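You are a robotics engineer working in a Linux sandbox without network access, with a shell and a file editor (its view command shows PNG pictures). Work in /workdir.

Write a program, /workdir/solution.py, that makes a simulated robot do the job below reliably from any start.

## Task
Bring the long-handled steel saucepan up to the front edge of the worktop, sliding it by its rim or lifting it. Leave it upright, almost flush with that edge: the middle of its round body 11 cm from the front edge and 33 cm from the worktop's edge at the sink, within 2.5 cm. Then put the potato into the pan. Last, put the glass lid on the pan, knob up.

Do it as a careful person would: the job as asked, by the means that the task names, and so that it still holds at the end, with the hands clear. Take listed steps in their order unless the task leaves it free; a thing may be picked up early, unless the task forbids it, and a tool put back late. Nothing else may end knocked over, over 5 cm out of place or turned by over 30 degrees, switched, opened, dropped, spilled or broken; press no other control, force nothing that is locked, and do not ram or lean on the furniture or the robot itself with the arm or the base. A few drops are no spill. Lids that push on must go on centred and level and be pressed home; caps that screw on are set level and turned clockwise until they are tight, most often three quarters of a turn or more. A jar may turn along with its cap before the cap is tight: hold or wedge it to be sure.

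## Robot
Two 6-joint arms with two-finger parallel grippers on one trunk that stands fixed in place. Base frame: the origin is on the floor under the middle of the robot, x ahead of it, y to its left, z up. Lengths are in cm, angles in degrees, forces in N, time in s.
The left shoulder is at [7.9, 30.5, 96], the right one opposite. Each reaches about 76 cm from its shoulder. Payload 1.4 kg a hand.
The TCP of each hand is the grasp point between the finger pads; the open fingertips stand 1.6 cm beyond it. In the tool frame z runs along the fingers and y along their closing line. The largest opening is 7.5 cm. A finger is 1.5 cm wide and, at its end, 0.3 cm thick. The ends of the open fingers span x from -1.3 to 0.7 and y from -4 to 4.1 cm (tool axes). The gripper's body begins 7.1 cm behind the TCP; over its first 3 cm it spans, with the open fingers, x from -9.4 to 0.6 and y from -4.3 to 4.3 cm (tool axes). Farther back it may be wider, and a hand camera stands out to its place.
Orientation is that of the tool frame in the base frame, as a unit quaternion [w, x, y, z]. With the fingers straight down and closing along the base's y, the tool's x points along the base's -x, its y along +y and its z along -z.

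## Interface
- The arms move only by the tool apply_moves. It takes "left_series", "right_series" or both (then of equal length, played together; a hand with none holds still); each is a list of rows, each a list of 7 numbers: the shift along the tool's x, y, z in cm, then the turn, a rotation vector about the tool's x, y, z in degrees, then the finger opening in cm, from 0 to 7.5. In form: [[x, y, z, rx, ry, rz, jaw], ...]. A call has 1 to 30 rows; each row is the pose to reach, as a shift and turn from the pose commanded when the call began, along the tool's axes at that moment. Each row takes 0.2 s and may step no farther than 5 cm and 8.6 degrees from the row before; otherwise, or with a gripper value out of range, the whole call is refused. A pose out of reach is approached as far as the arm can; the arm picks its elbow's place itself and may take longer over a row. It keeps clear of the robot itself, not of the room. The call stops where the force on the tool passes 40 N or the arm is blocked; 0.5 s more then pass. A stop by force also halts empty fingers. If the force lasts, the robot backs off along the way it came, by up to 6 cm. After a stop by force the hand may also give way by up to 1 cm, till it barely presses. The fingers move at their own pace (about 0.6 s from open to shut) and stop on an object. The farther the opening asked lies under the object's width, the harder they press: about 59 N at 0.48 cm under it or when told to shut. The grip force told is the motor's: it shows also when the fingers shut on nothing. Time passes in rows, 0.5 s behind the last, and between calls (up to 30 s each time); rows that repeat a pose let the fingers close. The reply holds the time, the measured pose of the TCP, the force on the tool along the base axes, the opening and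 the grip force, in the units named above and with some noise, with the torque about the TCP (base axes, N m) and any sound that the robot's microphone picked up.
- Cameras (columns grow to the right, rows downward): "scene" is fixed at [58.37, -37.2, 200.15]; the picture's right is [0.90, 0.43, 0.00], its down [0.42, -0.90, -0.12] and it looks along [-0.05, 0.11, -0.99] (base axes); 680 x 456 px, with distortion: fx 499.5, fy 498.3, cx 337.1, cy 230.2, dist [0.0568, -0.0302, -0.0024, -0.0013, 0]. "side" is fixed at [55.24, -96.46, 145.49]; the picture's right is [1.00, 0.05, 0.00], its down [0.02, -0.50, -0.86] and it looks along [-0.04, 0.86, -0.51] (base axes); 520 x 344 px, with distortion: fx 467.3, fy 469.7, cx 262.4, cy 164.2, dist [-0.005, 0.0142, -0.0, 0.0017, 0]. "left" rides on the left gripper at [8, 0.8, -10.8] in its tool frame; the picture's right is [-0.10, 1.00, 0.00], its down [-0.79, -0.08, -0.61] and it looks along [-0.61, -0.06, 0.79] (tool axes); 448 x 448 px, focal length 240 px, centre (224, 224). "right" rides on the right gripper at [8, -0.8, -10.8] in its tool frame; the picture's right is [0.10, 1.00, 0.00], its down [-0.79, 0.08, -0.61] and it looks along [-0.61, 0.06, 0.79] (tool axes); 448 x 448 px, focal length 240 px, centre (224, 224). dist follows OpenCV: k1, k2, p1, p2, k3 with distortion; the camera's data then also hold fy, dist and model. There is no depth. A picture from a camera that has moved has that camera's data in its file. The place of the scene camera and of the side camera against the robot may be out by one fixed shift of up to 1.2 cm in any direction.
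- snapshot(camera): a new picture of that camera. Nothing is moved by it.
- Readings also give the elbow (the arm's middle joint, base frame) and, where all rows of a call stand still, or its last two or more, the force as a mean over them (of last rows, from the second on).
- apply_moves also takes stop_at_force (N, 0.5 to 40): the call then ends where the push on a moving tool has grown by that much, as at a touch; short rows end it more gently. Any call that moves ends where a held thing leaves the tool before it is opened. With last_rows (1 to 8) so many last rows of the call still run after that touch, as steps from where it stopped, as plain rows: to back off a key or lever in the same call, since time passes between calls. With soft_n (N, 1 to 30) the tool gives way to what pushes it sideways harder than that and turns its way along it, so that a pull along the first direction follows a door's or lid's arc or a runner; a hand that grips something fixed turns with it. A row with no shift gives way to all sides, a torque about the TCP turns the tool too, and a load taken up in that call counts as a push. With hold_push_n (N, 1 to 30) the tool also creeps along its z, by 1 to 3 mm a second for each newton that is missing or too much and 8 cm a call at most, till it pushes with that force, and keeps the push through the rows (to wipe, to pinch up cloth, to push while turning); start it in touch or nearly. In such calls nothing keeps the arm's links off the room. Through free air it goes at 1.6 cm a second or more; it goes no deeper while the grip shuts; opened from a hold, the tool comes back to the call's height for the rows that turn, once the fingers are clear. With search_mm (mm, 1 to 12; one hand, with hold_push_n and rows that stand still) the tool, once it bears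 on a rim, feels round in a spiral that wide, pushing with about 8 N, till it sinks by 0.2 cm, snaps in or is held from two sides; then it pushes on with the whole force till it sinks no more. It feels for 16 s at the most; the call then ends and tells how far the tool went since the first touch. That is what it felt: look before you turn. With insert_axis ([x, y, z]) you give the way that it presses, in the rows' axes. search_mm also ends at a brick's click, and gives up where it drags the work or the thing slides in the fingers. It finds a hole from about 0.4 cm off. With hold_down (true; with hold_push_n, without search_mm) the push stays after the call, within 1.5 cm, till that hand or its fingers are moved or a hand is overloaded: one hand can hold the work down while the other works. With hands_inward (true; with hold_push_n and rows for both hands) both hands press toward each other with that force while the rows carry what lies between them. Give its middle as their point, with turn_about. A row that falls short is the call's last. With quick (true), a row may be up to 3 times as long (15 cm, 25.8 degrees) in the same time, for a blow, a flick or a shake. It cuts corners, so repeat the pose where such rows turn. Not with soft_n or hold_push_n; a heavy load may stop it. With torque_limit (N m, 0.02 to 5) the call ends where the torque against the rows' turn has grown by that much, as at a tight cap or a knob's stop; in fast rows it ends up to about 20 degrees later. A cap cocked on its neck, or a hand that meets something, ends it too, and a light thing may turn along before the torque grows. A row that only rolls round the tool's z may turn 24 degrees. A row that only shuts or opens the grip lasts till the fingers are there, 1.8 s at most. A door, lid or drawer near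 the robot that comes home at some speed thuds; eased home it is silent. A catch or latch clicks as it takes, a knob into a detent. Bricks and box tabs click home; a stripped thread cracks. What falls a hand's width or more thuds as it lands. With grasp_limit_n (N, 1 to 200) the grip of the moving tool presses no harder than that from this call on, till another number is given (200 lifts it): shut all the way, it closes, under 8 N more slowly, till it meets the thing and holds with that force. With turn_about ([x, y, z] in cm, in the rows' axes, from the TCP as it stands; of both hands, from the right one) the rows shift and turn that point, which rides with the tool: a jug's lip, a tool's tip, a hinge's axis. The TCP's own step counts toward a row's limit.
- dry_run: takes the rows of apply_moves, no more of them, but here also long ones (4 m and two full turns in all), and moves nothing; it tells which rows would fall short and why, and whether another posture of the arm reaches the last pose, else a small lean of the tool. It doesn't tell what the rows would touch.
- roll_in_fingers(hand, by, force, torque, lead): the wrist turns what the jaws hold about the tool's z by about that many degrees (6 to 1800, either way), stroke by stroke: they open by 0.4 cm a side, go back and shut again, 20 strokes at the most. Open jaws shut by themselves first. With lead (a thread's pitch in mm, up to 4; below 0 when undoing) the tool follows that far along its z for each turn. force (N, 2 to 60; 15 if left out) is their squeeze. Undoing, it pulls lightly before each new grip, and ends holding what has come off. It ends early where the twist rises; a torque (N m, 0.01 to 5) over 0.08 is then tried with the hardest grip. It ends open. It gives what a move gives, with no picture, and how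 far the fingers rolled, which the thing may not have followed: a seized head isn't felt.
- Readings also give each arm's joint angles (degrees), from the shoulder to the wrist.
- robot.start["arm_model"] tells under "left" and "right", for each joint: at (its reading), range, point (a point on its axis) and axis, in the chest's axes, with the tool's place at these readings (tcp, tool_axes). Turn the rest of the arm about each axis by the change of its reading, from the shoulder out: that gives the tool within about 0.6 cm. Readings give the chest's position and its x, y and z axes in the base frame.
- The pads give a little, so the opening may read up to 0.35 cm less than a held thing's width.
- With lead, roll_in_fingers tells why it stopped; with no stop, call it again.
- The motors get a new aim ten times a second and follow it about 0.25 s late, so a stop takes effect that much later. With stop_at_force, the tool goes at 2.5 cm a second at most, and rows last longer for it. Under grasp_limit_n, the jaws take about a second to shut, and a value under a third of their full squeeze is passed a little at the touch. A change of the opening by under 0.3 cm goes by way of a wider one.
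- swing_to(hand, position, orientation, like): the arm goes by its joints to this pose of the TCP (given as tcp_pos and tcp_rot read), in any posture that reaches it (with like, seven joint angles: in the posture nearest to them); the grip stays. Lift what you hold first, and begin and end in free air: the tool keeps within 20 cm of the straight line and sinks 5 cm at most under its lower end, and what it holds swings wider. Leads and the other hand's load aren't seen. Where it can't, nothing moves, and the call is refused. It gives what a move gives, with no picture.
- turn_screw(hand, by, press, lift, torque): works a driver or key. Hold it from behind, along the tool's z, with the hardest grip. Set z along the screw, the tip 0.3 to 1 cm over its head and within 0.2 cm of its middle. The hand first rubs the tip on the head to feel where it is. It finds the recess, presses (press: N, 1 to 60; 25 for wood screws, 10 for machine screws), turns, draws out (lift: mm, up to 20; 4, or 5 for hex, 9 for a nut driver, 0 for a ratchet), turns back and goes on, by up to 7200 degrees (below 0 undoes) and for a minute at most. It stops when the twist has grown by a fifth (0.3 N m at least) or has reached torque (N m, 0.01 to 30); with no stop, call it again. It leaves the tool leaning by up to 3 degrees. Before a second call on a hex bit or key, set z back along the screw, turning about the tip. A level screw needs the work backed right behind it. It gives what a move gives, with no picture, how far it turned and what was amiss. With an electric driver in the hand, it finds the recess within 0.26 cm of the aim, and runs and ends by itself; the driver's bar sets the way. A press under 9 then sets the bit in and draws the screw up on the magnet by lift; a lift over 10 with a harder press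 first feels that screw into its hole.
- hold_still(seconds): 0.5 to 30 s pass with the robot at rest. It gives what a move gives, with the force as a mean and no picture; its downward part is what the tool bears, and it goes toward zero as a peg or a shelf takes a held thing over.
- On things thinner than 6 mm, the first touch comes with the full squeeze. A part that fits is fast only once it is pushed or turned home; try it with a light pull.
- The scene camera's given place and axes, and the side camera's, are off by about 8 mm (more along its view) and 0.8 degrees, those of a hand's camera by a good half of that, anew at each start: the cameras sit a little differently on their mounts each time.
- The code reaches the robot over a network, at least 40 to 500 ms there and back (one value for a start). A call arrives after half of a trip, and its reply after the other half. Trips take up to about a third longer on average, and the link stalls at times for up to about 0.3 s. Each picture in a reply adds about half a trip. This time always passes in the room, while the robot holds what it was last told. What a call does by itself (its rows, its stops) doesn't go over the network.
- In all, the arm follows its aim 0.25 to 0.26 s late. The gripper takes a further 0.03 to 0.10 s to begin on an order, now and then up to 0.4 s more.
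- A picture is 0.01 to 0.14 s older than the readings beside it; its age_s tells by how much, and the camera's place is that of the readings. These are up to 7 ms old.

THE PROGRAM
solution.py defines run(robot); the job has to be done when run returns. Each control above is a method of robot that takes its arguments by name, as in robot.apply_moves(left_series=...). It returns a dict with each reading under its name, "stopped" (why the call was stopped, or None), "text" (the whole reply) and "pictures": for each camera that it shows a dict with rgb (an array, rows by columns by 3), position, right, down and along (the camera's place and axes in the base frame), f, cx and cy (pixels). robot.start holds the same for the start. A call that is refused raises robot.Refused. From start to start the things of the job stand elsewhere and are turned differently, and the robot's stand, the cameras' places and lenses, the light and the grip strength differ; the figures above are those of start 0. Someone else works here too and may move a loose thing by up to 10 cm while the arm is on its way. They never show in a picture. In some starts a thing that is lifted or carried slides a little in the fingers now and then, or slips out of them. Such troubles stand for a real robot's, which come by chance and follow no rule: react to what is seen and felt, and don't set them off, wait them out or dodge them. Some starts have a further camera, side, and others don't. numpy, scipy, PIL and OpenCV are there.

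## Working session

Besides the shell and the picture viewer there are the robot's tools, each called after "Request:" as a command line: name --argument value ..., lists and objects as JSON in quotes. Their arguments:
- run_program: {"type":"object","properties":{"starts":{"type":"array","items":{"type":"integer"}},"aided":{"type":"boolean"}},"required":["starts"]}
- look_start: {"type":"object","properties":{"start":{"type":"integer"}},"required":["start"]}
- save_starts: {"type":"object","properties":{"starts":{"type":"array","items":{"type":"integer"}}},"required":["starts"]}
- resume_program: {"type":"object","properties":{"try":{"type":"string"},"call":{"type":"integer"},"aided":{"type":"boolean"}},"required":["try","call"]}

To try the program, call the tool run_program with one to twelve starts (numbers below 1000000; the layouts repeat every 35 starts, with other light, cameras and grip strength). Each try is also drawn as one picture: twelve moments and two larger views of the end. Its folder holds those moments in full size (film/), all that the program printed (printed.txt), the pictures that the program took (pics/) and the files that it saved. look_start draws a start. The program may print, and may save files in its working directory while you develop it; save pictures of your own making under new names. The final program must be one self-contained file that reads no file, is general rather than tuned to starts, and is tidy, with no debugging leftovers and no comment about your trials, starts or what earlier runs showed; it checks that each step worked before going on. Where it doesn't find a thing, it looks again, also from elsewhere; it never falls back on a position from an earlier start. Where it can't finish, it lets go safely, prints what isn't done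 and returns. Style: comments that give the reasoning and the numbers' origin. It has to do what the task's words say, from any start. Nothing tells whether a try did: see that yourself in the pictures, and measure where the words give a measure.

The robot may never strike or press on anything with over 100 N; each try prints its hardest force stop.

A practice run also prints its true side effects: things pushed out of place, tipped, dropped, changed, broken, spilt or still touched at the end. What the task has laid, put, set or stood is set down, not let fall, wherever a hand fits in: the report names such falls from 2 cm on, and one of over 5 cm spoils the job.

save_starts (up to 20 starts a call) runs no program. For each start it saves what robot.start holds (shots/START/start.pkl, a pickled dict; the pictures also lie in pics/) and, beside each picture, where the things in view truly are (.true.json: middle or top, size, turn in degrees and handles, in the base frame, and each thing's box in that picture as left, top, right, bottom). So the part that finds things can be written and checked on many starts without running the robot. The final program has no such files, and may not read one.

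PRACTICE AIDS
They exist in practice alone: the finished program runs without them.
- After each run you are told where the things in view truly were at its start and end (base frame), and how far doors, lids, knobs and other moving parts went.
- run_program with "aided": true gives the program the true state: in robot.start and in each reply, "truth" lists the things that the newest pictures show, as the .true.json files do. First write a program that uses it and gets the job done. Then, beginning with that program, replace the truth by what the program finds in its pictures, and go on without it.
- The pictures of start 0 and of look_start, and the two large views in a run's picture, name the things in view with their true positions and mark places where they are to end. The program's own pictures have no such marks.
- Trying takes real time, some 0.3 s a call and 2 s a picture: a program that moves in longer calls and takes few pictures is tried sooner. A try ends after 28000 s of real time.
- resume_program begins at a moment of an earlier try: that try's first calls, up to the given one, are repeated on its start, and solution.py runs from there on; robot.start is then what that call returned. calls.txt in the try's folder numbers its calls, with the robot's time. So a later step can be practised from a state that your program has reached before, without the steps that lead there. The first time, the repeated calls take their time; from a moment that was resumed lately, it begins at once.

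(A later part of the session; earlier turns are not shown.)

```bash
cd /workdir/dev; cat p4_job.py tail.py mk.sh; cat common.py
```

```text
# ---------------------------------------------------------------- the job

def levelled(view, found):
    """Where a thing known to stand level truly is, and the turn that the hand's readings lack."""
    error = turn_onto(found.axes[:, 2], UP)
    return view.pivot + error @ (found.point - view.pivot), error


def locate(view, outline, guess, least=0.25):
    """Fit a thing near a guess in a hand's picture, searching wider if it isn't found at once."""
    found = fit(view, outline, guess, 1.2, 3)
    if found.score < least + 0.15:
        near = np.arange(-4, 4.1, 0.5)
        wider = search(view, outline, guess + grid(near, near, 0).reshape(-1, 3))[0]
        found = max(found, wider, key=lambda f: f.score)
    note("  locate", outline.__name__, found.point, turn_vector(found.axes), round(found.score, 2), "guess", guess)  #DEV
    show(view, outline, found)  #DEV
    return found if found.score > least else None


class Job:
    def __init__(self, robot):
        self.robot = robot
        self.arms = [Arm(robot, "left"), Arm(robot, "right")]
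        self.corner = self.heading = None    # of the worktop, as the scene camera has them
        self.seen = None                     # the things, as the scene camera has them
        self.shift = np.zeros(3)             # from there to where the hands find them
        self.lid_on = self.seated = False

    @property
    def things(self):
        places = {name: getattr(self.seen, name) + self.shift for name in ("goal", "pan", "potato", "lid")}
        return self.seen._replace(**places)

    # Looking

    def fixed_view(self, camera="scene"):
        return View(self.robot.snapshot(camera=camera)["pictures"][camera])

    def worktop(self, z, depth=(2, 52), width=(0, 80), step=0.8):
        """Places over the worktop, so far from the front edge and from the sink."""
        places = grid(np.arange(*depth, step), np.arange(*width, step), z - TOP).reshape(-1, 3)
        return self.corner + places @ turn(UP * self.heading).T

    def survey(self):
        view = self.fixed_view()
        if self.corner is None:
            self.corner, self.heading = find_corner(view)
        goal = self.corner + turn(UP * self.heading) @ [FROM_FRONT, FROM_SINK, 0]
        if self.lid_on:
            return
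        lid = search(view, lid_outline, self.worktop(TOP))[0]
        pan = search(view, pan_outline, self.worktop(RIM_Z))[0]
        potato = find_potato(view, self.worktop(TOP + POTATO[2] / 2))
        if potato is None or lid.score < 0.3:
            raise Setback("not found")
        self.seen = Things(goal, pan.point, find_handle(view, pan.point), *potato, lid.point)
        note("SURVEY", *self.seen, "scores %.2f %.2f" % (pan.score, lid.score), "pan off", pan.point - goal)  #DEV

    def track_pan(self, guess):
        """Bring the pan's place up to date from the scene camera, unless an arm hides it."""
        near = np.arange(-11, 11, 0.6)
        view = self.fixed_view()
        pan = search(view, pan_outline, guess + grid(near, near, 0).reshape(-1, 3))[0]
        note("  track", pan.point - self.seen.goal, round(pan.score, 2))  #DEV
        show(view, pan_outline, pan)  #DEV
        if pan.score > 0.25:
            self.seen = self.seen._replace(pan=pan.point)
        return pan.score > 0.25

    def confirm(self, name, point):
        """Take a hand camera's word for where a thing is; too far off, it has been moved."""
        shift = at(point - getattr(self.seen, name), 0)
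        note("  confirm", name, point, "shift", shift)  #DEV
        if length(shift) > 4.5:
            raise Setback(f"the {name} has been moved")
        self.shift = shift

    def sight(self, arm, name, outline, least=0.25):
        """Find the pan or the lid with a hand's camera."""
        view = arm.look()
        found = locate(view, outline, getattr(self.things, name), least)
        if found is None:
            raise Setback(f"the {name} is not where it was")
        point, error = levelled(view, found)
        self.confirm(name, point)
        return point, error

    # The pan

    def slide_pan(self):
        arm = plan_slide(self.arms, self.things)[0]
        heading = arm.toward(self.things.pan)
        arm.travel(at(self.things.pan, TRAVEL_Z) - 12 * unit(heading), tool(heading, 35))
        rim, error = self.sight(arm, "pan", pan_outline)
        things = self.things
        _, point, axes, swing = plan_slide([arm], things)
        note("  slide plan", arm.side, point, "heading", bearing(axes[:, 2]), "tilt", angle_between(axes[:, 2], -UP), "swing", swing)  #DEV
        point, axes = point + (rim[2] - RIM_Z) * UP, error.T @ axes
        arm.jaw = 5.5
        arm.travel(point + 5.5 * UP, axes)
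        arm.look()  #DEV
        before = self.seen.pan
        if self.track_pan(before) and apart(self.seen.pan, before) > 1.5:
            raise Setback("the pan has been moved")
        arm.move(point, axes, 1.2)
        arm.move(point, axes)
        if length(arm.point - point) > 1 or not 0.15 < arm.grip(30) < 2:
            raise Setback("the fingers missed the pan's rim")
        point, axes = arm.point, arm.axes
        for part in (0.5, 1):
            arm.move(*slid(things, point, axes, swing, part), 1.2)
        # The pan turns and tips a little in the pinch. Let it stand free, look, and put it right.
        for last in (False, False, True):
            arm.release(4.5)
            if not self.track_pan(self.seen.goal) or last:
                break
            miss = at(self.seen.goal - self.seen.pan, 0)
            if not 0.6 < length(miss) < 5 or not 0.15 < arm.grip(30) < 2:
                break
            target = arm.point + miss
            for _ in range(2):
                arm.move(at(target, arm.point[2]), step=0.6)

    # The potato

    def pick_potato(self, into_pan):
        arm, axes, *_ = plan_potato(self.arms, self.things, into_pan)
        point = self.things.potato
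        arm.travel(at(point - 5 * axes[:, 2], RIM_Z + 5), axes)
        for back in (5.5, 2.8, 0):
            near = np.arange(-4, 4.1, 0.5)
            view = arm.look()
            found = find_potato(view, point + grid(near, near, 0).reshape(-1, 3))
            note("  potato", found, DEBUG["contrast"], DEBUG["area"])  #DEV
            show(view, None, None)  #DEV
            if found is None or apart(found[0], point) > 1.5 + 0.6 * back:
                raise Setback("the potato is not where it was")
            point = found[0]
            if back > 5:
                self.confirm("potato", point)
                _, axes, *put = plan_potato([arm], self.things, into_pan)
                note("  potato plan", arm.side, "heading", bearing(-axes[:, 0]), "tilt", angle_between(axes[:, 2], -UP), "lean", np.degrees(axes[2, 1]))  #DEV
            if back:
                arm.settle(point - back * axes[:, 2], axes, 2)
        arm.move(point, axes, 0.8)
        if length(arm.point - point) < 1.5:
            arm.move(point, axes)
        if length(arm.point - point) > 1 or not 4.8 < arm.grip(40) < 7.3:
            raise Setback("the fingers missed the potato")
        arm.load = Load("potato", POTATO[0] / 2, 3.5, arm.point, arm.axes)
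        return arm, *put

    def put_potato(self):
        arm, offset, axes = self.pick_potato(True)
        grip = arm.load
        high = RIM_Z + 6
        arm.settle(at(grip.point, high), arm.leaned(at(grip.point, high), grip.axes), 2, within=1)
        over = at(self.things.pan + offset, high) - 3 * unit(arm.toward(self.things.pan))
        arm.settle(over, arm.leaned(over, axes), 2, within=0.5)
        rim, error = self.sight(arm, "pan", pan_outline, 0.2)
        turned = axes @ grip.axes.T @ turn(UP * self.seen.potato_heading)
        height = half_height(turned) + grip.point[2] - self.seen.potato[2]
        point = rim + offset + (FLOOR_Z - RIM_Z + height) * UP
        axes = error.T @ axes
        way = [(p, arm.leaned(p, axes)) for p in (at(point, high - 1), point + 4 * UP, point)]
        for pose in way:
            arm.move(*pose, 1.2)
        if arm.point[2] > point[2] + 0.3:
            arm.move(*way[-1])
        arm.look()  #DEV
        arm.release()
        for pose in way[1::-1]:
            arm.move(*pose, 1.5)

    # The lid

    def pick_lid(self, onto_pan):
        arm, axes, _ = plan_lid(self.arms, self.things, onto_pan)
        ahead = unit(bearing(axes[:, 2]))
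        arm.travel(at(self.things.lid - 6 * ahead, max(RIM_Z + 4, self.things.lid[2] + 10)), axes)
        lid, error = self.sight(arm, "lid", lid_outline)
        _, axes, put_axes = plan_lid([arm], self.things, onto_pan)
        note("  lid plan", arm.side, "heading", bearing(axes[:, 2]), bearing(put_axes[:, 2]), "tilt", angle_between(axes[:, 2], -UP))  #DEV
        ahead = unit(bearing(axes[:, 2]))
        knob = lid + KNOB_H * UP
        arm.settle(knob - 2 * ahead + 2.5 * UP, error.T @ axes, 2, within=0.5)
        for _ in range(3):
            found = locate(arm.look(), lid_outline, knob - KNOB_H * UP)
            if found is None or length(found.point + KNOB_H * found.axes[:, 2] - knob) > 2:
                raise Setback("the lid is not where it was")
            knob = found.point + KNOB_H * found.axes[:, 2]
            if length(knob - arm.point) < 0.3:
                break
            arm.move(knob, found.axes @ axes, 1)
        if not 3.3 < arm.grip(200) < 4.5:
            raise Setback("the fingers missed the lid's knob")
        arm.load = Load("lid", LID_R, 1.5, at(arm.point, arm.point[2] - self.seen.lid[2] + TOP), arm.axes)
        self.lid_on = self.seated = False
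        return arm, put_axes

    def held_lid(self, arm, view):
        """The lid as it now sits in the fingers."""
        up = arm.axes @ arm.load.axes[2]
        lid = fit(view, lid_outline, arm.point - KNOB_H * up, 0.5, 4, turn_onto(UP, up))
        note("  held", (lid.point + KNOB_H * lid.axes[:, 2] - arm.point) @ arm.axes, turn_vector(lid.axes), round(lid.score, 2))  #DEV
        show(view, lid_outline, lid)  #DEV
        if lid.score < 0.2:
            raise Setback("the lid does not sit well in the fingers")
        return lid

    def put_lid(self):
        arm, axes = self.pick_lid(True)
        grip, things = arm.load, self.things
        axes = turn(UP * (bearing(axes[:, 2]) - bearing(grip.axes[:, 2]))) @ grip.axes
        post = things.pan + (KNOB_H - SEAT_DEPTH) * UP + stand_off(axes)
        start = arm.point
        arm.settle(start + 2 * UP, grip.axes, 1, within=0.7)
        if things.lid[2] < TOP + 5:    # come up well clear of the pan's flared rim
            start = start + unit(bearing(start - things.pan)) * max(0, PAN_R + LID_R + 3 - apart(start, things.pan))
        arm.settle(at(start, post[2]), grip.axes, 2, within=0.7)
        arm.settle(post, axes, 2, within=0.5)
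        rim = things.pan
        for _ in range(3):
            view = arm.look()
            lid = self.held_lid(arm, view)
            view.erase(lid_outline, lid)
            pan = locate(view, pan_outline, rim, 0.2)
            if pan is None:
                raise Setback("the pan is not where it was")
            rim, error = levelled(view, pan)
            self.confirm("pan", rim)
            level = turn_onto(lid.axes[:, 2], pan.axes[:, 2])
            axes = level @ arm.axes
            seat = rim - SEAT_DEPTH * UP - error @ level @ (lid.point - arm.point)
            note("  rel", error @ (lid.point + 2.9 * lid.axes[:, 2] - pan.point), "level", turn_vector(level), "seat", seat)  #DEV
            post = seat + stand_off(axes)
            if length(turn_vector(level)) < 2 and length(post - arm.point) < 1:
                break
            arm.settle(post, axes, within=0.3)
        post = arm.point, arm.axes
        arm.settle(seat + 1.8 * UP, axes, 1.5, within=0.15)
        arm.look()  #DEV
        arm.move(seat + 0.6 * UP, axes, 0.5)
        arm.move(seat - 0.1 * UP, axes, 0.5)
        arm.move(seat - 0.3 * UP, axes, 0.5)
        arm.look()  #DEV
        arm.release()
        self.lid_on = True
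        self.seen = self.seen._replace(lid=self.seen.pan - SEAT_DEPTH * UP)
        arm.settle(*post, 1.5, within=0.4)
        lid = locate(arm.look(), lid_outline, pan.point - SEAT_DEPTH * UP)
        self.seated = lid is not None and angle_between(lid.axes[:, 2], pan.axes[:, 2]) < 2.5
        note("SEATED", self.seated, lid and (angle_between(lid.axes[:, 2], pan.axes[:, 2]), lid.point - pan.point))  #DEV

    # Making room, and getting out of trouble

    def in_the_way(self, point, radius):
        return to_segment(point[..., :2], self.seen.pan[:2], self.seen.goal[:2]) < PAN_R + radius

    def set_aside(self, arm):
        """Set the load down at the nearest free place along the front that is off the pan's way."""
        load, things = arm.load, self.things
        other, room = (self.seen.lid, LID_R) if load.name == "potato" else (self.seen.potato, POTATO[0] / 2)
        places = self.worktop(load.point[2], (load.radius + 2, 26.5 - load.radius), (load.radius + 2, 68), 1)
        free = ~self.in_the_way(places, load.radius + 3.5) & (apart(places, other) > load.radius + room + 2)
        for place in sorted(places[free] + self.shift, key=lambda place: apart(place, load.point)):
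            axes = turn(UP * (arm.toward(place) - arm.toward(load.point))) @ load.axes
            if arm.slack(place + UP, axes) > 2 and clearance(place, axes, OPEN, things, load.name) > 1:
                break
        else:
            place, axes = load.point, load.axes
        blocked = (to_segment(things.pan[:2], arm.point[:2], place[:2]) < PAN_R + load.radius
                   or any(clearance(p + 2 * UP, axes, OPEN, things, load.name) < 0
                          for p in np.linspace(at(arm.point, place[2]), place, 8)))
        z = place[2] + (RIM_Z - TOP + 2.5 if blocked else 2)
        for p, r in ((at(arm.point, max(z, arm.point[2])), arm.axes), (at(place, z), axes)):
            arm.settle(p, arm.leaned(p, r), 1.5, within=0.7)
        for _ in range(2):
            arm.move(place - 0.1 * UP, axes, 1)
        arm.look()  #DEV
        arm.release()
        arm.move(arm.point - 3 * axes[:, 2] + UP, step=1.5)

    def clear_hands(self):
        for arm in self.arms:
            if arm.load:
                self.set_aside(arm)
            elif arm.jaw == 0:
                arm.release(5)
            arm.park()

    def next_step(self):
        seen = self.seen
        potato_in = apart(seen.potato, seen.pan) < WALL_R
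        if apart(seen.pan, seen.goal) > (1.7 if potato_in else 1.2):
            if self.in_the_way(seen.lid, LID_R + 1):
                return lambda: self.set_aside(self.pick_lid(False)[0])
            if not potato_in and self.in_the_way(seen.potato, POTATO[0] / 2):
                return lambda: self.set_aside(self.pick_potato(False)[0])
            return self.slide_pan
        if not potato_in:
            return self.put_potato
        return None if self.seated else self.put_lid


def run(robot):
    job = Job(robot)
    for _ in range(10):
        try:
            job.clear_hands()
            job.survey()
            step = job.next_step()
            if step is None:
                print("Done.")
                return
            note("STEP", step.__name__)  #DEV
            step()
        except Setback as setback:
            print("Setback:", setback)
            note("SETBACK", setback)  #DEV
    print("Not done.")


# ---- development harness
import pickle
np.set_printoptions(precision=2, suppress=True, linewidth=250)
_LOG = []; _OUT = []; _N = [0]
def note(*a):
    _OUT.append(" ".join(("%.2f" % x) if isinstance(x, float) else str(x) for x in a).replace("np.float64", "").replace("array", ""))
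def show(view, outline, f):
    if outline is None: a = view.project(DEBUG["border"])
    else:
        M = outline((view.eye - f.point) @ f.axes); a = view.project(M[:, :3] @ f.axes.T + f.point)
    for e in _LOG[::-1]:
        if "pic" in e: e.setdefault("marks", []).append(a); break
class _Proxy:
    def __init__(s, robot): s.r = robot; s.start = robot.start; s.Refused = robot.Refused; s.st = {k: v for k, v in robot.start.items() if k not in ("pictures", "truth")}; _LOG.append(dict(st=s.st))
    def apply_moves(s, **kw):
        rep = s.r.apply_moves(**kw); _N[0] += 1; s.st = {k: v for k, v in rep.items() if k not in ("pictures", "truth")}; _LOG.append(dict(st=s.st)); return s.st
    def snapshot(s, camera):
        rep = s.r.snapshot(camera=camera); _N[0] += 1; T = {t["name"]: t for t in rep.get("truth", [])}
        _LOG.append(dict(cam=camera, pic=rep["pictures"][camera], T=T, st=s.st, n=_N[0])); out = []
        for k, n in (("saucepan", "pan"), ("potato", "pot"), ("saucepan lid", "lid")):
            if k in T: out += [n, np.array(T[k]["centre"]) - (8.3 * unit(T[k]["yaw"]) if n == "pan" else 0), "y%d t%d" % (T[k]["yaw"], T[k]["tilt"])]
        note("#%d" % _N[0], camera, "t", s.st["time"], *out); return {"pictures": rep["pictures"]}
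_run = run
def run(robot):
    try: _run(_Proxy(robot))
    finally:
        open("notes.txt", "w").write("\n".join(_OUT) + "\n"); pickle.dump(_LOG, open("log.pkl", "wb"))
cd /workdir/dev; cat p?_*.py tail.py > sol.py; cp sol.py ../solution.py
import pickle,json,numpy as np,cv2,glob
def load(s):
    d=pickle.load(open(f'/workdir/shots/{s}/start.pkl','rb'))
    t={}
    for f in glob.glob(f'/workdir/shots/{s}/pics/*.true.json'):
        for x in json.load(open(f))['things']:
            if 'scene' in f or x['name'] not in t: t[x['name']]=x
    return d,t
np.set_printoptions(precision=2,suppress=True,linewidth=200)
def proj(c,P):
    P=np.asarray(P,float)-c['position']; z=P@c['along']; x=P@c['right']/z; y=P@c['down']/z
    if 'dist' in c:
        k1,k2,p1,p2,k3=c['dist']; r=x*x+y*y; g=1+r*(k1+r*(k2+r*k3))
        x,y=x*g+2*p1*x*y+p2*(r+2*x*x),y*g+p1*(r+2*y*y)+2*p2*x*y
    uv=np.stack([c['f']*x+c['cx'],c.get('fy',c['f'])*y+c['cy']],-1); uv[z<1]=-1e4
    return uv
def ring(c,r,z,n=72):
    a=np.linspace(0,2*np.pi,n,endpoint=False); return np.c_[c[0]+r*np.cos(a),c[1]+r*np.sin(a),np.full(n,z)]
def dots(im,uv,col,k=1,r=1):
    for u,v in uv:
        if abs(u)<3000 and abs(v)<3000: cv2.circle(im,(int(round(u*k)),int(round(v*k))),r,col,-1)
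def pan_c(t):
    a=np.radians(t['yaw']); return np.array(t['centre'][:2])-8.3*np.array([np.cos(a),np.sin(a)])
def sheet(ims,n,name):
    h=max(i.shape[0] for i in ims);w=max(i.shape[1] for i in ims)
    ims=[cv2.copyMakeBorder(i,0,h-i.shape[0],0,w-i.shape[1],0) for i in ims]
    while len(ims)%n: ims.append(ims[0]*0)
    cv2.imwrite(name,np.vstack([np.hstack(ims[i:i+n]) for i in range(0,len(ims),n)]))
from scipy.spatial.transform import Rotation as Rot
def logs(pat='00[45]*'):
    for f in sorted(glob.glob(f'/workdir/runs/{pat}/log.pkl')):
        yield f.split('/')[-2],pickle.load(open(f,'rb'))
def tcp(e,h=None):
    h=h or e['cam']; return np.array(e['st'][h+'_tcp_pos']),Rot.from_quat(e['st'][h+'_tcp_rot'],scalar_first=True).as_matrix()
def crop(im,u,v,s,n=400):
    M=np.array([[s/n,0,u-s/2],[0,s/n,v-s/2]]); return cv2.warpAffine(np.ascontiguousarray(im[:,:,::-1]),M,(n,n),flags=cv2.INTER_CUBIC|cv2.WARP_INVERSE_MAP),(lambda uv:(np.asarray(uv)-[u-s/2,v-s/2])*n/s)
```

```bash
cd /workdir; ls runs; cat runs/007_start27/notes.txt | cut -c1-260 | head -150
```

```text
003_start0
004_start4
005_start10
005_start11
005_start14
005_start16
005_start18
005_start2
005_start23
005_start26
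005_start27
005_start31
005_start7
005_start8
006_start23
006_start4
007_start0
007_start10
007_start11
007_start18
007_start23
007_start27
007_start31
007_start7
    l to [ 23.41  46.   109.  ] err [-0.22  0.06 -0.44] [-0.73  1.02 -0.13] lag [ 0.22 -0.06  0.44] F [1.7, 2.3, 1.3] w 7.49  
    l to [ 23.21  54.58 109.  ] err [ 0.28 -0.11  0.46] [ 1.09  0.17 -0.23] lag [-0.06  0.05 -0.02] F [3.2, 2.9, 4.9] w 7.49  
    r to [ 39.91 -30.23 101.  ] err [ 0.    0.   -0.52] [0.03 0.56 0.01] lag [0.   0.   0.52] F [4.0, -0.8, 1.7] w 7.49  
    r to [ 39.91 -30.23 109.  ] err [-0.05 -0.08 -0.08] [-0.09  0.31 -0.2 ] lag [0.05 0.08 0.6 ] F [-2.1, 0.4, -4.3] w 7.49  
    r to [ 23.21 -54.56 109.  ] err [0.05 0.05 0.9 ] [-0.95 -0.6   0.23] lag [-0.    0.03 -0.3 ] F [1.1, -1.5, 3.4] w 7.49  
#6 scene t 9.60 pan [64.7 13.4 94.9] y-90 t0 pot [ 41.  -14.7  92.6] y-14 t0 lid [44.  44.  92.9] y5 t0
SURVEY [40.   14.88 90.  ] [65.24 13.45 99.4 ] -91 [ 41.49 -14.44  92.65] -21.43 [44.92 44.42 90.  ] scores 0.41 0.50 pan off [25.24 -1.43  9.4 ]
STEP slide_pan
    l to [ 53.69  16.68 109.  ] err [ 0.3   0.92 -0.2 ] [0.49 0.54 1.35] lag [-0.3  -0.92  0.2 ] F [-3.4, 1.6, -2.3] w 7.49  
    l to [ 53.69  16.68 109.  ] err [ 0.19 -0.09 -0.7 ] [-0.02  0.53 -0.05] lag [-0.5  -0.84  0.9 ] F [4.2, -0.2, 0.9] w 7.49  
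    l to [ 53.69  16.68 109.  ] err [ 0.02 -0.08  0.66] [-0.32 -0.89 -0.08] lag [-0.52 -0.76  0.24] F [-5.8, 2.0, -6.4] w 7.49  
    l to [ 53.69  16.68 109.  ] err [0.03 0.01 0.37] [-0.29 -0.63 -0.08] lag [-0.56 -0.77 -0.13] F [2.5, -2.1, 3.2] w 7.49  
#11 left t 18.80 pan [64.7 13.4 94.9] y-90 t0 pot [ 41.  -14.7  92.6] y-14 t0 lid [44.  44.  92.9] y5 t0
  fingers [ 0.85 -0.37 -0.47 -0.01]
  locate pan_outline [64.56 14.22 97.35] [1.49 4.1  0.  ] 0.61 guess [65.24 13.45 99.4 ]
  confirm pan [65.39 13.92 98.23] shift [0.15 0.47 0.  ]
  slide plan left [60.07  7.35 98.  ] heading -45.16 tilt 50.00 swing 46
    l to [ 60.07   7.35 109.  ] err [-0.12  0.17 -0.06] [1.15 0.66 0.43] lag [-0.44 -0.94 -0.07] F [-8.4, 2.6, -4.9] w 5.49  
    l to [ 60.07   7.35 102.33] err [ 0.14 -0.17  0.68] [-0.6  -1.49 -0.1 ] lag [-0.58 -0.76 -0.75] F [4.7, -0.9, 3.2] w 5.49  
    l to [ 60.07   7.35 102.33] err [-0.04 -0.06 -0.13] [-0.12  0.2  -0.21] lag [-0.54 -0.7  -0.63] F [-11.4, 3.1, -4.0] w 5.49  
#15 left t 24.50 pan [64.7 13.4 94.9] y-90 t0 pot [ 41.  -14.7  92.6] y-14 t0 lid [44.  44.  92.9] y5 t0
#16 scene t 24.50 pan [64.7 13.4 94.9] y-90 t0 pot [ 41.  -14.7  92.6] y-14 t0 lid [44.  44.  92.9] y5 t0
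  track [25.24 -1.43  9.4 ] 0.29
    l to [60.07  7.35 96.83] err [ 0.05 -0.25  0.28] [-0.38 -0.25 -0.37] lag [-0.59 -0.44 -0.91] F [3.2, 0.0, 2.1] w 5.49  
    l to [60.07  7.35 96.83] err [ 0.08 -0.02 -0.04] [-0.09  0.3  -0.24] lag [-0.67 -0.42 -0.87] F [-6.8, 1.4, -2.2] w 5.49  
    grip 0.78 36.90 [60.28  7.55 96.61]
    l to [50.55  6.77 96.61] err [ 0.98  0.17 -0.06] [ 0.71 -2.08 -0.87] lag [-1.78 -0.81 -0.63] F [7.5, -1.7, 2.0] w 0.78  
    l to [41.17  7.25 96.61] err [ 0.19 -0.31  0.24] [-0.63 -1.07 -0.44] lag [-1.97 -0.5  -0.87] F [5.8, -1.7, 1.8] w 0.89  
    open 4.47 [40.63  6.66 96.37] 
#23 scene t 37.50 pan [41.24 14.5  94.9 ] y-55 t0 pot [ 41.  -14.7  92.6] y-14 t0 lid [44.  44.  92.9] y5 t0
  track [-0.18  1.07  0.  ] 0.29
    grip 1.12 27.40 [40.48  6.9  96.14]
    l to [40.66  5.83 96.14] err [-0.15  0.85  0.05] [0. 0. 0.] lag [-0.93 -1.3  -0.21] F [1.8, -0.2, 1.2] w 1.05  
    l to [40.66  5.83 96.19] err [-0.1   0.67  0.03] [0. 0. 0.] lag [-0.83 -1.97 -0.24] F [-1.7, 5.9, -0.3] w 1.03  
    open 4.52 [40.39  5.41 96.26] 
#28 scene t 45.50 pan [39.93 14.07 94.9 ] y-45 t0 pot [ 41.  -14.7  92.6] y-14 t0 lid [44.  44.  92.9] y5 t0
  track [-1.64  0.71  0.  ] 0.27
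    grip 1.08 26.10 [40.26  5.63 96.09]
    l to [41.9   4.92 96.09] err [-0.83  0.59  0.04] [0. 0. 0.] lag [ 0.31 -1.69 -0.15] F [-3.9, 0.1, 4.1] w 1.00  
    l to [41.9   4.92 96.13] err [ 0.01  0.34 -0.03] [0. 0. 0.] lag [ 0.3  -2.03 -0.12] F [-6.2, 3.9, 2.0] w 0.96  
    open 4.46 [42.39  3.93 96.04] 
#33 scene t 52.60 pan [41.03 12.65 94.9 ] y-42 t0 pot [ 41.  -14.7  92.6] y-14 t0 lid [44.  44.  92.9] y5 t0
  track [-0.27 -0.9   0.  ] 0.28
    l to [ 42.39   3.93 101.  ] err [ 0.43 -0.29 -0.48] [-0.59 -0.26  0.26] lag [-0.61 -0.41  0.42] F [-1.7, 1.7, -2.7] w 4.46  
    l to [ 42.82   3.64 109.  ] err [0.   0.1  0.63] [-0.71 -0.48 -0.03] lag [-0.61 -0.51 -0.21] F [-6.2, 4.8, -5.7] w 4.46  
    l to [ 23.21  54.58 109.  ] err [-0.88 -0.75 -0.5 ] [-1.07  0.72  0.16] lag [0.27 0.25 0.29] F [-1.4, -4.4, -4.3] w 7.46  
#37 scene t 60.00 pan [41.13 12.65 94.9 ] y-42 t0 pot [ 41.  -14.7  92.6] y-14 t0 lid [44.  44.  92.9] y5 t0
SURVEY [40.   14.88 90.  ] [41.6  12.95 99.4 ] -43 [ 41.49 -14.44  92.65] -21.24 [44.93 44.42 90.  ] scores 0.46 0.49 pan off [ 1.61 -1.93  9.4 ]
STEP slide_pan
    l to [ 30.87  18.47 109.  ] err [-0.22  0.73 -0.07] [0.65 0.07 0.26] lag [ 0.22 -0.73  0.07] F [-3.8, 1.1, -5.2] w 7.46  
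    l to [ 30.87  18.47 109.  ] err [ 0.06 -0.09 -0.04] [ 0.13  0.14 -0.39] lag [ 0.15 -0.64  0.11] F [-1.1, 0.8, -2.8] w 7.46  
#40 left t 67.00 pan [41.13 12.65 94.9 ] y-42 t0 pot [ 41.  -14.7  92.6] y-14 t0 lid [44.  44.  92.9] y5 t0
  fingers [ 0.71 -0.42 -0.4   0.01]
  locate pan_outline [41.22 13.99 97.18] [2.36 3.73 0.  ] 0.61 guess [41.75 13.42 99.4 ]
  confirm pan [41.96 13.53 98.06] shift [0.35 0.58 0.  ]
  slide plan left [42.07 21.97 98.  ] heading 5.37 tilt 20.00 swing -2
    l to [ 42.07  21.97 109.  ] err [-0.01 -0.53  0.31] [-0.26 -1.18 -0.46] lag [ 0.16 -0.11 -0.2 ] F [-4.5, 1.4, -3.4] w 5.51  
    l to [ 42.07  21.97 102.16] err [0.25 0.16 0.47] [ 0.07 -0.69  0.65] lag [-0.09 -0.27 -0.67] F [-1.6, 0.6, 0.0] w 5.51  
    l to [ 42.07  21.97 102.16] err [-0.01  0.19 -0.28] [0.31 0.27 0.25] lag [-0.09 -0.45 -0.38] F [-0.6, -0.3, 0.5] w 5.51  
#44 left t 73.50 pan [41.13 12.65 94.9 ] y-42 t0 pot [ 41.  -14.7  92.6] y-14 t0 lid [44.  44.  92.9] y5 t0
#45 scene t 73.50 pan [41.13 12.65 94.9 ] y-42 t0 pot [ 41.  -14.7  92.6] y-14 t0 lid [44.  44.  92.9] y5 t0
  track [ 1.67 -1.91  9.4 ] 0.32
    l to [42.07 21.97 96.66] err [ 0.19  0.03 -0.15] [0.2  0.72 0.13] lag [-0.28 -0.48 -0.23] F [3.2, -0.9, 2.6] w 5.51  
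    l to [42.07 21.97 96.66] err [-0.01 -0.03 -0.35] [ 0.02  0.38 -0.13] lag [-0.27 -0.44  0.12] F [3.2, -0.5, 0.8] w 5.51  
    grip 0.49 30.50 [41.82 21.33 96.42]
    l to [41.15 22.3  96.42] err [ 0.46 -0.7  -0.15] [-0.85 -0.37  1.34] lag [-0.49  0.86  0.16] F [1.1, -2.3, -0.9] w 0.50  
    l to [40.49 23.26 96.42] err [0.08 0.19 0.09] [-0.34 -0.68  0.33] lag [-0.57  0.67  0.07] F [4.5, -3.9, 0.0] w 0.50  
    open 4.51 [40.59 23.97 96.52] 
#52 scene t 83.80 pan [41.12 14.94 94.9 ] y-34 t0 pot [ 41.  -14.7  92.6] y-14 t0 lid [44.  44.  92.9] y5 t0
  track [-1.01 -0.66  0.  ] 0.24
    l to [ 40.59  23.97 101.  ] err [-0.49  0.14 -0.21] [ 0.58  0.69 -0.02] lag [-0.1   0.01  0.27] F [-1.5, -0.2, -4.5] w 4.51  
    l to [ 40.1   24.11 109.  ] err [0.03 0.18 0.67] [ 0.03 -0.82  0.03] lag [-0.13 -0.17 -0.4 ] F [-7.2, 0.5, -4.8] w 4.51  
    l to [ 23.21  54.58 109.  ] err [-0.22 -0.15 -0.48] [-0.4   0.38  0.3 ] lag [ 0.08 -0.01  0.08] F [0.2, -1.5, -0.6] w 7.46  
#56 scene t 89.90 pan [41.12 14.94 94.9 ] y-34 t0 pot [ 41.  -14.7  92.6] y-14 t0 lid [44.  44.  92.9] y5 t0
SURVEY [40.   14.88 90.  ] [41.6  15.16 99.4 ] -34 [ 41.48 -14.44  92.65] -21.35 [44.93 44.41 90.  ] scores 0.49 0.49 pan off [1.6  0.28 9.4 ]
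STEP slide_pan
    l to [ 30.8   20.16 109.  ] err [-0.08  0.27 -0.02] [ 0.4   0.16 -0.61] lag [ 0.08 -0.27  0.02] F [-1.9, 2.4, -5.9] w 7.46  
    l to [ 30.8   20.16 109.  ] err [0.05 0.1  0.02] [ 0.18  0.13 -0.29] lag [ 0.02 -0.36  0.  ] F [-2.0, 0.7, -2.7] w 7.46  
#59 left t 97.50 pan [41.12 14.94 94.9 ] y-34 t0 pot [ 41.  -14.7  92.6] y-14 t0 lid [44.  44.  92.9] y5 t0
  fingers [ 0.75 -0.4  -0.4   0.  ]
  locate pan_outline [40.98 16.2  97.29] [2.24 4.14 0.  ] 0.60 guess [41.95 15.74 99.4 ]
  confirm pan [41.8  15.76 98.22] shift [0.2 0.6 0. ]
  slide plan left [41.48 24.2  98.  ] heading 8.29 tilt 20.00 swing 4
    l to [ 41.48  24.2  109.  ] err [ 0.11 -0.34  0.6 ] [-0.12 -1.16  0.17] lag [-0.09 -0.02 -0.6 ] F [-1.9, 0.3, -1.0] w 5.46  
    l to [ 41.48  24.2  102.32] err [ 0.01 -0.04  0.23] [ 0.32 -0.58  0.23] lag [-0.1   0.02 -0.83] F [1.3, -1.1, 3.4] w 5.46  
#62 left t 103.30 pan [41.12 14.94 94.9 ] y-34 t0 pot [ 41.  -14.7  92.6] y-14 t0 lid [44.  44.  92.9] y5 t0
#63 scene t 103.30 pan [41.12 14.94 94.9 ] y-34 t0 pot [ 41.  -14.7  92.6] y-14 t0 lid [44.  44.  92.9] y5 t0
  track [1.57 0.27 9.4 ] 0.34
    l to [41.48 24.2  96.82] err [ 0.07  0.09 -0.42] [0.19 0.57 0.59] lag [-0.17 -0.07 -0.42] F [1.9, -0.6, 2.3] w 5.46  
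    l to [41.48 24.2  96.82] err [ 0.05  0.11 -0.41] [ 0.06  0.58 -0.12] lag [-0.22 -0.18 -0.01] F [3.5, -1.5, 0.5] w 5.46  
    grip 0.78 31.40 [41.31 23.89 96.4 ]
    l to [40.23 23.73 96.4 ] err [ 0.23 -0.02  0.01] [-0.46 -0.08 -0.21] lag [-0.24  0.26 -0.01] F [8.1, -2.5, 2.3] w 0.74  
    l to [39.14 23.56 96.4 ] err [ 0.29 -0.17  0.04] [-0.9  -0.45  0.63] lag [-0.52  0.43 -0.05] F [5.5, -2.1, 0.9] w 0.72  
    open 4.53 [39.43 23.83 96.5 ] 
#70 scene t 113.50 pan [41.52 14.99 94.9 ] y-16 t0 pot [ 41.  -14.7  92.6] y-14 t0 lid [44.  44.  92.9] y5 t0
  track [-0.38 -0.43  0.  ] 0.24
    l to [ 39.43  23.83 101.  ] err [-0.26  0.19 -0.22] [0.06 0.23 0.25] lag [-0.26 -0.2   0.11] F [-1.0, -0.6, -4.3] w 4.53  
    l to [ 39.17  24.02 109.  ] err [-0.04  0.08  0.27] [0.27 0.09 0.06] lag [-0.22 -0.28 -0.16] F [-7.6, 2.1, -7.4] w 4.53  
    l to [ 23.21  54.58 109.  ] err [-0.17 -0.37 -0.04] [-0.29  0.47  0.18] lag [-0.06  0.09 -0.12] F [0.3, -2.1, -3.6] w 7.49  
#74 scene t 119.50 pan [41.52 14.99 94.9 ] y-16 t0 pot [ 41.  -14.7  92.6] y-14 t0 lid [44.  44.  92.9] y5 t0
SURVEY [40.   14.88 90.  ] [42.06 15.28 99.4 ] -17 [ 41.49 -14.44  92.65] -21.25 [44.93 44.42 90.  ] scores 0.49 0.49 pan off [2.06 0.4  9.4 ]
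STEP slide_pan
    l to [ 31.08  20.24 109.  ] err [-0.35  0.51 -0.33] [ 0.67 -0.19 -0.48] lag [ 0.35 -0.51  0.33] F [-3.1, 4.4, -4.9] w 7.49  
    l to [ 31.08  20.24 109.  ] err [0.21 0.02 0.13] [-0.08 -0.31 -0.12] lag [ 0.14 -0.53  0.2 ] F [-1.8, 1.9, -3.8] w 7.49  
#77 left t 127.50 pan [41.52 14.99 94.9 ] y-16 t0 pot [ 41.  -14.7  92.6] y-14 t0 lid [44.  44.  92.9] y5 t0
  locate pan_outline [41.43 16.31 97.23] [2.34 3.82 0.  ] 0.61 guess [42.26 15.88 99.4 ]
  confirm pan [42.19 15.84 98.11] shift [0.13 0.56 0.  ]
  slide plan left [41.82 24.28 98.  ] heading 8.62 tilt 20.00 swing 2
    l to [ 41.82  24.28 109.  ] err [ 0.03 -0.35  0.34] [-0.37 -0.95  0.03] lag [ 0.12 -0.18 -0.14] F [-0.8, -0.5, -0.2] w 5.51  
    l to [ 41.82  24.28 102.21] err [ 0.07 -0.05  0.51] [ 0.27 -0.24  0.27] lag [ 0.05 -0.14 -0.65] F [1.7, -0.5, 3.4] w 5.51  
    l to [ 41.82  24.28 102.21] err [ 0.06 -0.03 -0.05] [0.13 0.1  0.26] lag [-0.   -0.11 -0.61] F [0.8, -1.0, 1.8] w 5.51  
#81 left t 134.00 pan [36.38 22.55 94.9 ] y-15 t0 pot [ 41.  -14.7  92.6] y-14 t0 lid [44.  44.  92.9] y5 t0
#82 scene t 134.00 pan [36.38 22.55 94.9 ] y-15 t0 pot [ 41.  -14.7  92.6] y-14 t0 lid [44.  44.  92.9] y5 t0
  track [-3.    7.92  9.4 ] 0.23
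    l to [41.82 24.28 96.71] err [0.13 0.07 1.15] [-0.21 -1.07 -0.07] lag [-0.13 -0.18 -1.76] F [1.4, -3.2, 9.8] w 5.48  
    l to [41.82 24.28 96.71] err [0.15 0.01 0.51] [-0.21 -0.84 -0.17] lag [-0.28 -0.19 -2.28] F [-0.4, -1.2, 8.9] w 5.48  
    grip 0.00 0.00 [41.74 24.37 95.53]
SETBACK the fingers missed the pan's rim
    open 5.00 [41.68 24.06 95.56] 
    l to [ 41.68  24.06 101.  ] err [ 0.07  0.14 -0.42] [ 0.35 -0.32  0.15] lag [-0.06 -0.1  -0.2 ] F [-7.6, -0.3, -4.0] w 5.05  
    l to [ 41.75  24.2  109.  ] err [-0.05  0.08 -0.28] [0.43 0.31 0.01] lag [-0.01 -0.18  0.08] F [-7.0, 2.3, -6.6] w 5.05  
    l to [ 23.21  54.58 109.  ] err [ 0.15 -0.12 -0.07] [-0.43 -0.05  0.24] lag [-0.16 -0.06  0.15] F [-1.4, -4.5, -5.3] w 7.51  
#90 scene t 147.70 pan [36.88 23.15 94.9 ] y-15 t0 pot [ 41.  -14.7  92.6] y-14 t0 lid [44.  44.  92.9] y5 t0
SURVEY [40.   14.88 90.  ] [37.47 23.44 99.4 ] -15 [ 41.49 -14.43  92.65] -21.22 [44.93 44.42 90.  ] scores 0.46 0.49 pan off [-2.53  8.57  9.4 ]
STEP slide_pan
    l to [ 25.81  26.24 109.  ] err [-0.16  0.51  0.21] [ 0.22 -0.47  0.01] lag [ 0.16 -0.51 -0.21] F [0.0, 0.9, 1.8] w 7.51  
    l to [ 25.81  26.24 109.  ] err [ 0.03 -0.13  0.03] [ 0.13  0.16 -0.27] lag [ 0.13 -0.37 -0.24] F [-0.6, 2.7, 0.6] w 7.51  
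#93 left t 155.00 pan [36.88 23.15 94.9 ] y-15 t0 pot [ 41.  -14.7  92.6] y-14 t0 lid [44.  44.  92.9] y5 t0
  locate pan_outline [36.56 24.2  97.23] [1.43 3.91 0.  ] 0.58 guess [37.6 24.  99.4]
  confirm pan [37.33 23.91 98.04] shift [-0.13  0.47  0.  ]
  slide plan left [35.45 32.15 98.  ] heading 18.99 tilt 20.00 swing 0
    l to [ 35.45  32.15 109.  ] err [ 0.05 -0.33  0.1 ] [-0.27 -0.71 -0.29] lag [ 0.08 -0.04 -0.34] F [-3.5, -0.7, -4.6] w 5.46  
    l to [ 35.45  32.15 102.14] err [ 0.13  0.11 -0.01] [0.08 0.35 0.47] lag [-0.05 -0.16 -0.33] F [2.6, 0.0, 2.1] w 5.46  
#96 left t 160.60 pan [36.88 23.15 94.9 ] y-15 t0 pot [ 41.  -14.7  92.6] y-14 t0 lid [44.  44.  92.9] y5 t0
#97 scene t 160.60 pan [36.88 23.15 94.9 ] y-15 t0 pot [ 41.  -14.7  92.6] y-14 t0 lid [44.  44.  92.9] y5 t0
  track [-2.47  8.62  9.4 ] 0.42
    l to [35.45 32.15 96.64] err [ 0.24  0.14 -0.01] [-0.    0.34  0.23] lag [-0.29 -0.3  -0.32] F [2.4, -0.7, 1.5] w 5.46  
    l to [35.45 32.15 96.64] err [-0.05  0.09 -0.06] [ 0.25 -0.18 -0.12] lag [-0.24 -0.39 -0.26] F [3.1, 0.2, 1.3] w 5.46  
    grip 0.76 39.30 [35.29 31.7  96.56]
    l to [36.56 27.42 96.56] err [-0.36  0.77  0.14] [ 1.25 -0.08  1.23] lag [ 0.23 -0.62 -0.38] F [-4.8, 3.1, 0.3] w 0.76  
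    l to [37.82 23.13 96.56] err [0.29 0.23 0.07] [ 0.61 -0.75  0.65] lag [-0.06 -0.85 -0.45] F [-4.9, 5.5, -0.5] w 0.75  
    open 4.43 [38.07 23.18 96.63] 
#104 scene t 172.10 pan [41.01 15.43 94.9 ] y-3 t0 pot [ 41.  -14.7  92.6] y-14 t0 lid [44.  44.  92.9] y5 t0
  track [-0.97 -0.18  0.  ] 0.22
    l to [ 38.07  23.18 101.  ] err [ 0.09 -0.14 -0.07] [ 0.05 -0.22 -0.12] lag [-0.11 -0.53 -0.38] F [-6.6, 1.5, -4.1] w 4.43  
    l to [ 38.16  23.04 109.  ] err [-0.08 -0.06  0.08] [-0.26 -0.02 -0.2 ] lag [-0.03 -0.47 -0.46] F [-4.9, 2.5, -7.0] w 4.43  
    l to [ 23.21  54.58 109.  ] err [-0.19 -0.5  -0.33] [-0.6  0.6  0.1] lag [ 0.16  0.04 -0.13] F [0.8, -3.3, -1.7] w 7.45  
#108 scene t 178.20 pan [41.01 15.43 94.9 ] y-3 t0 pot [ 41.  -14.7  92.6] y-14 t0 lid [44.  44.  92.9] y5 t0
SURVEY [40.   14.88 90.  ] [41.51 15.61 99.4 ] -3 [ 41.48 -14.43  92.65] -20.67 [44.93 44.42 90.  ] scores 0.44 0.49 pan off [1.52 0.73 9.4 ]
STEP slide_pan
```

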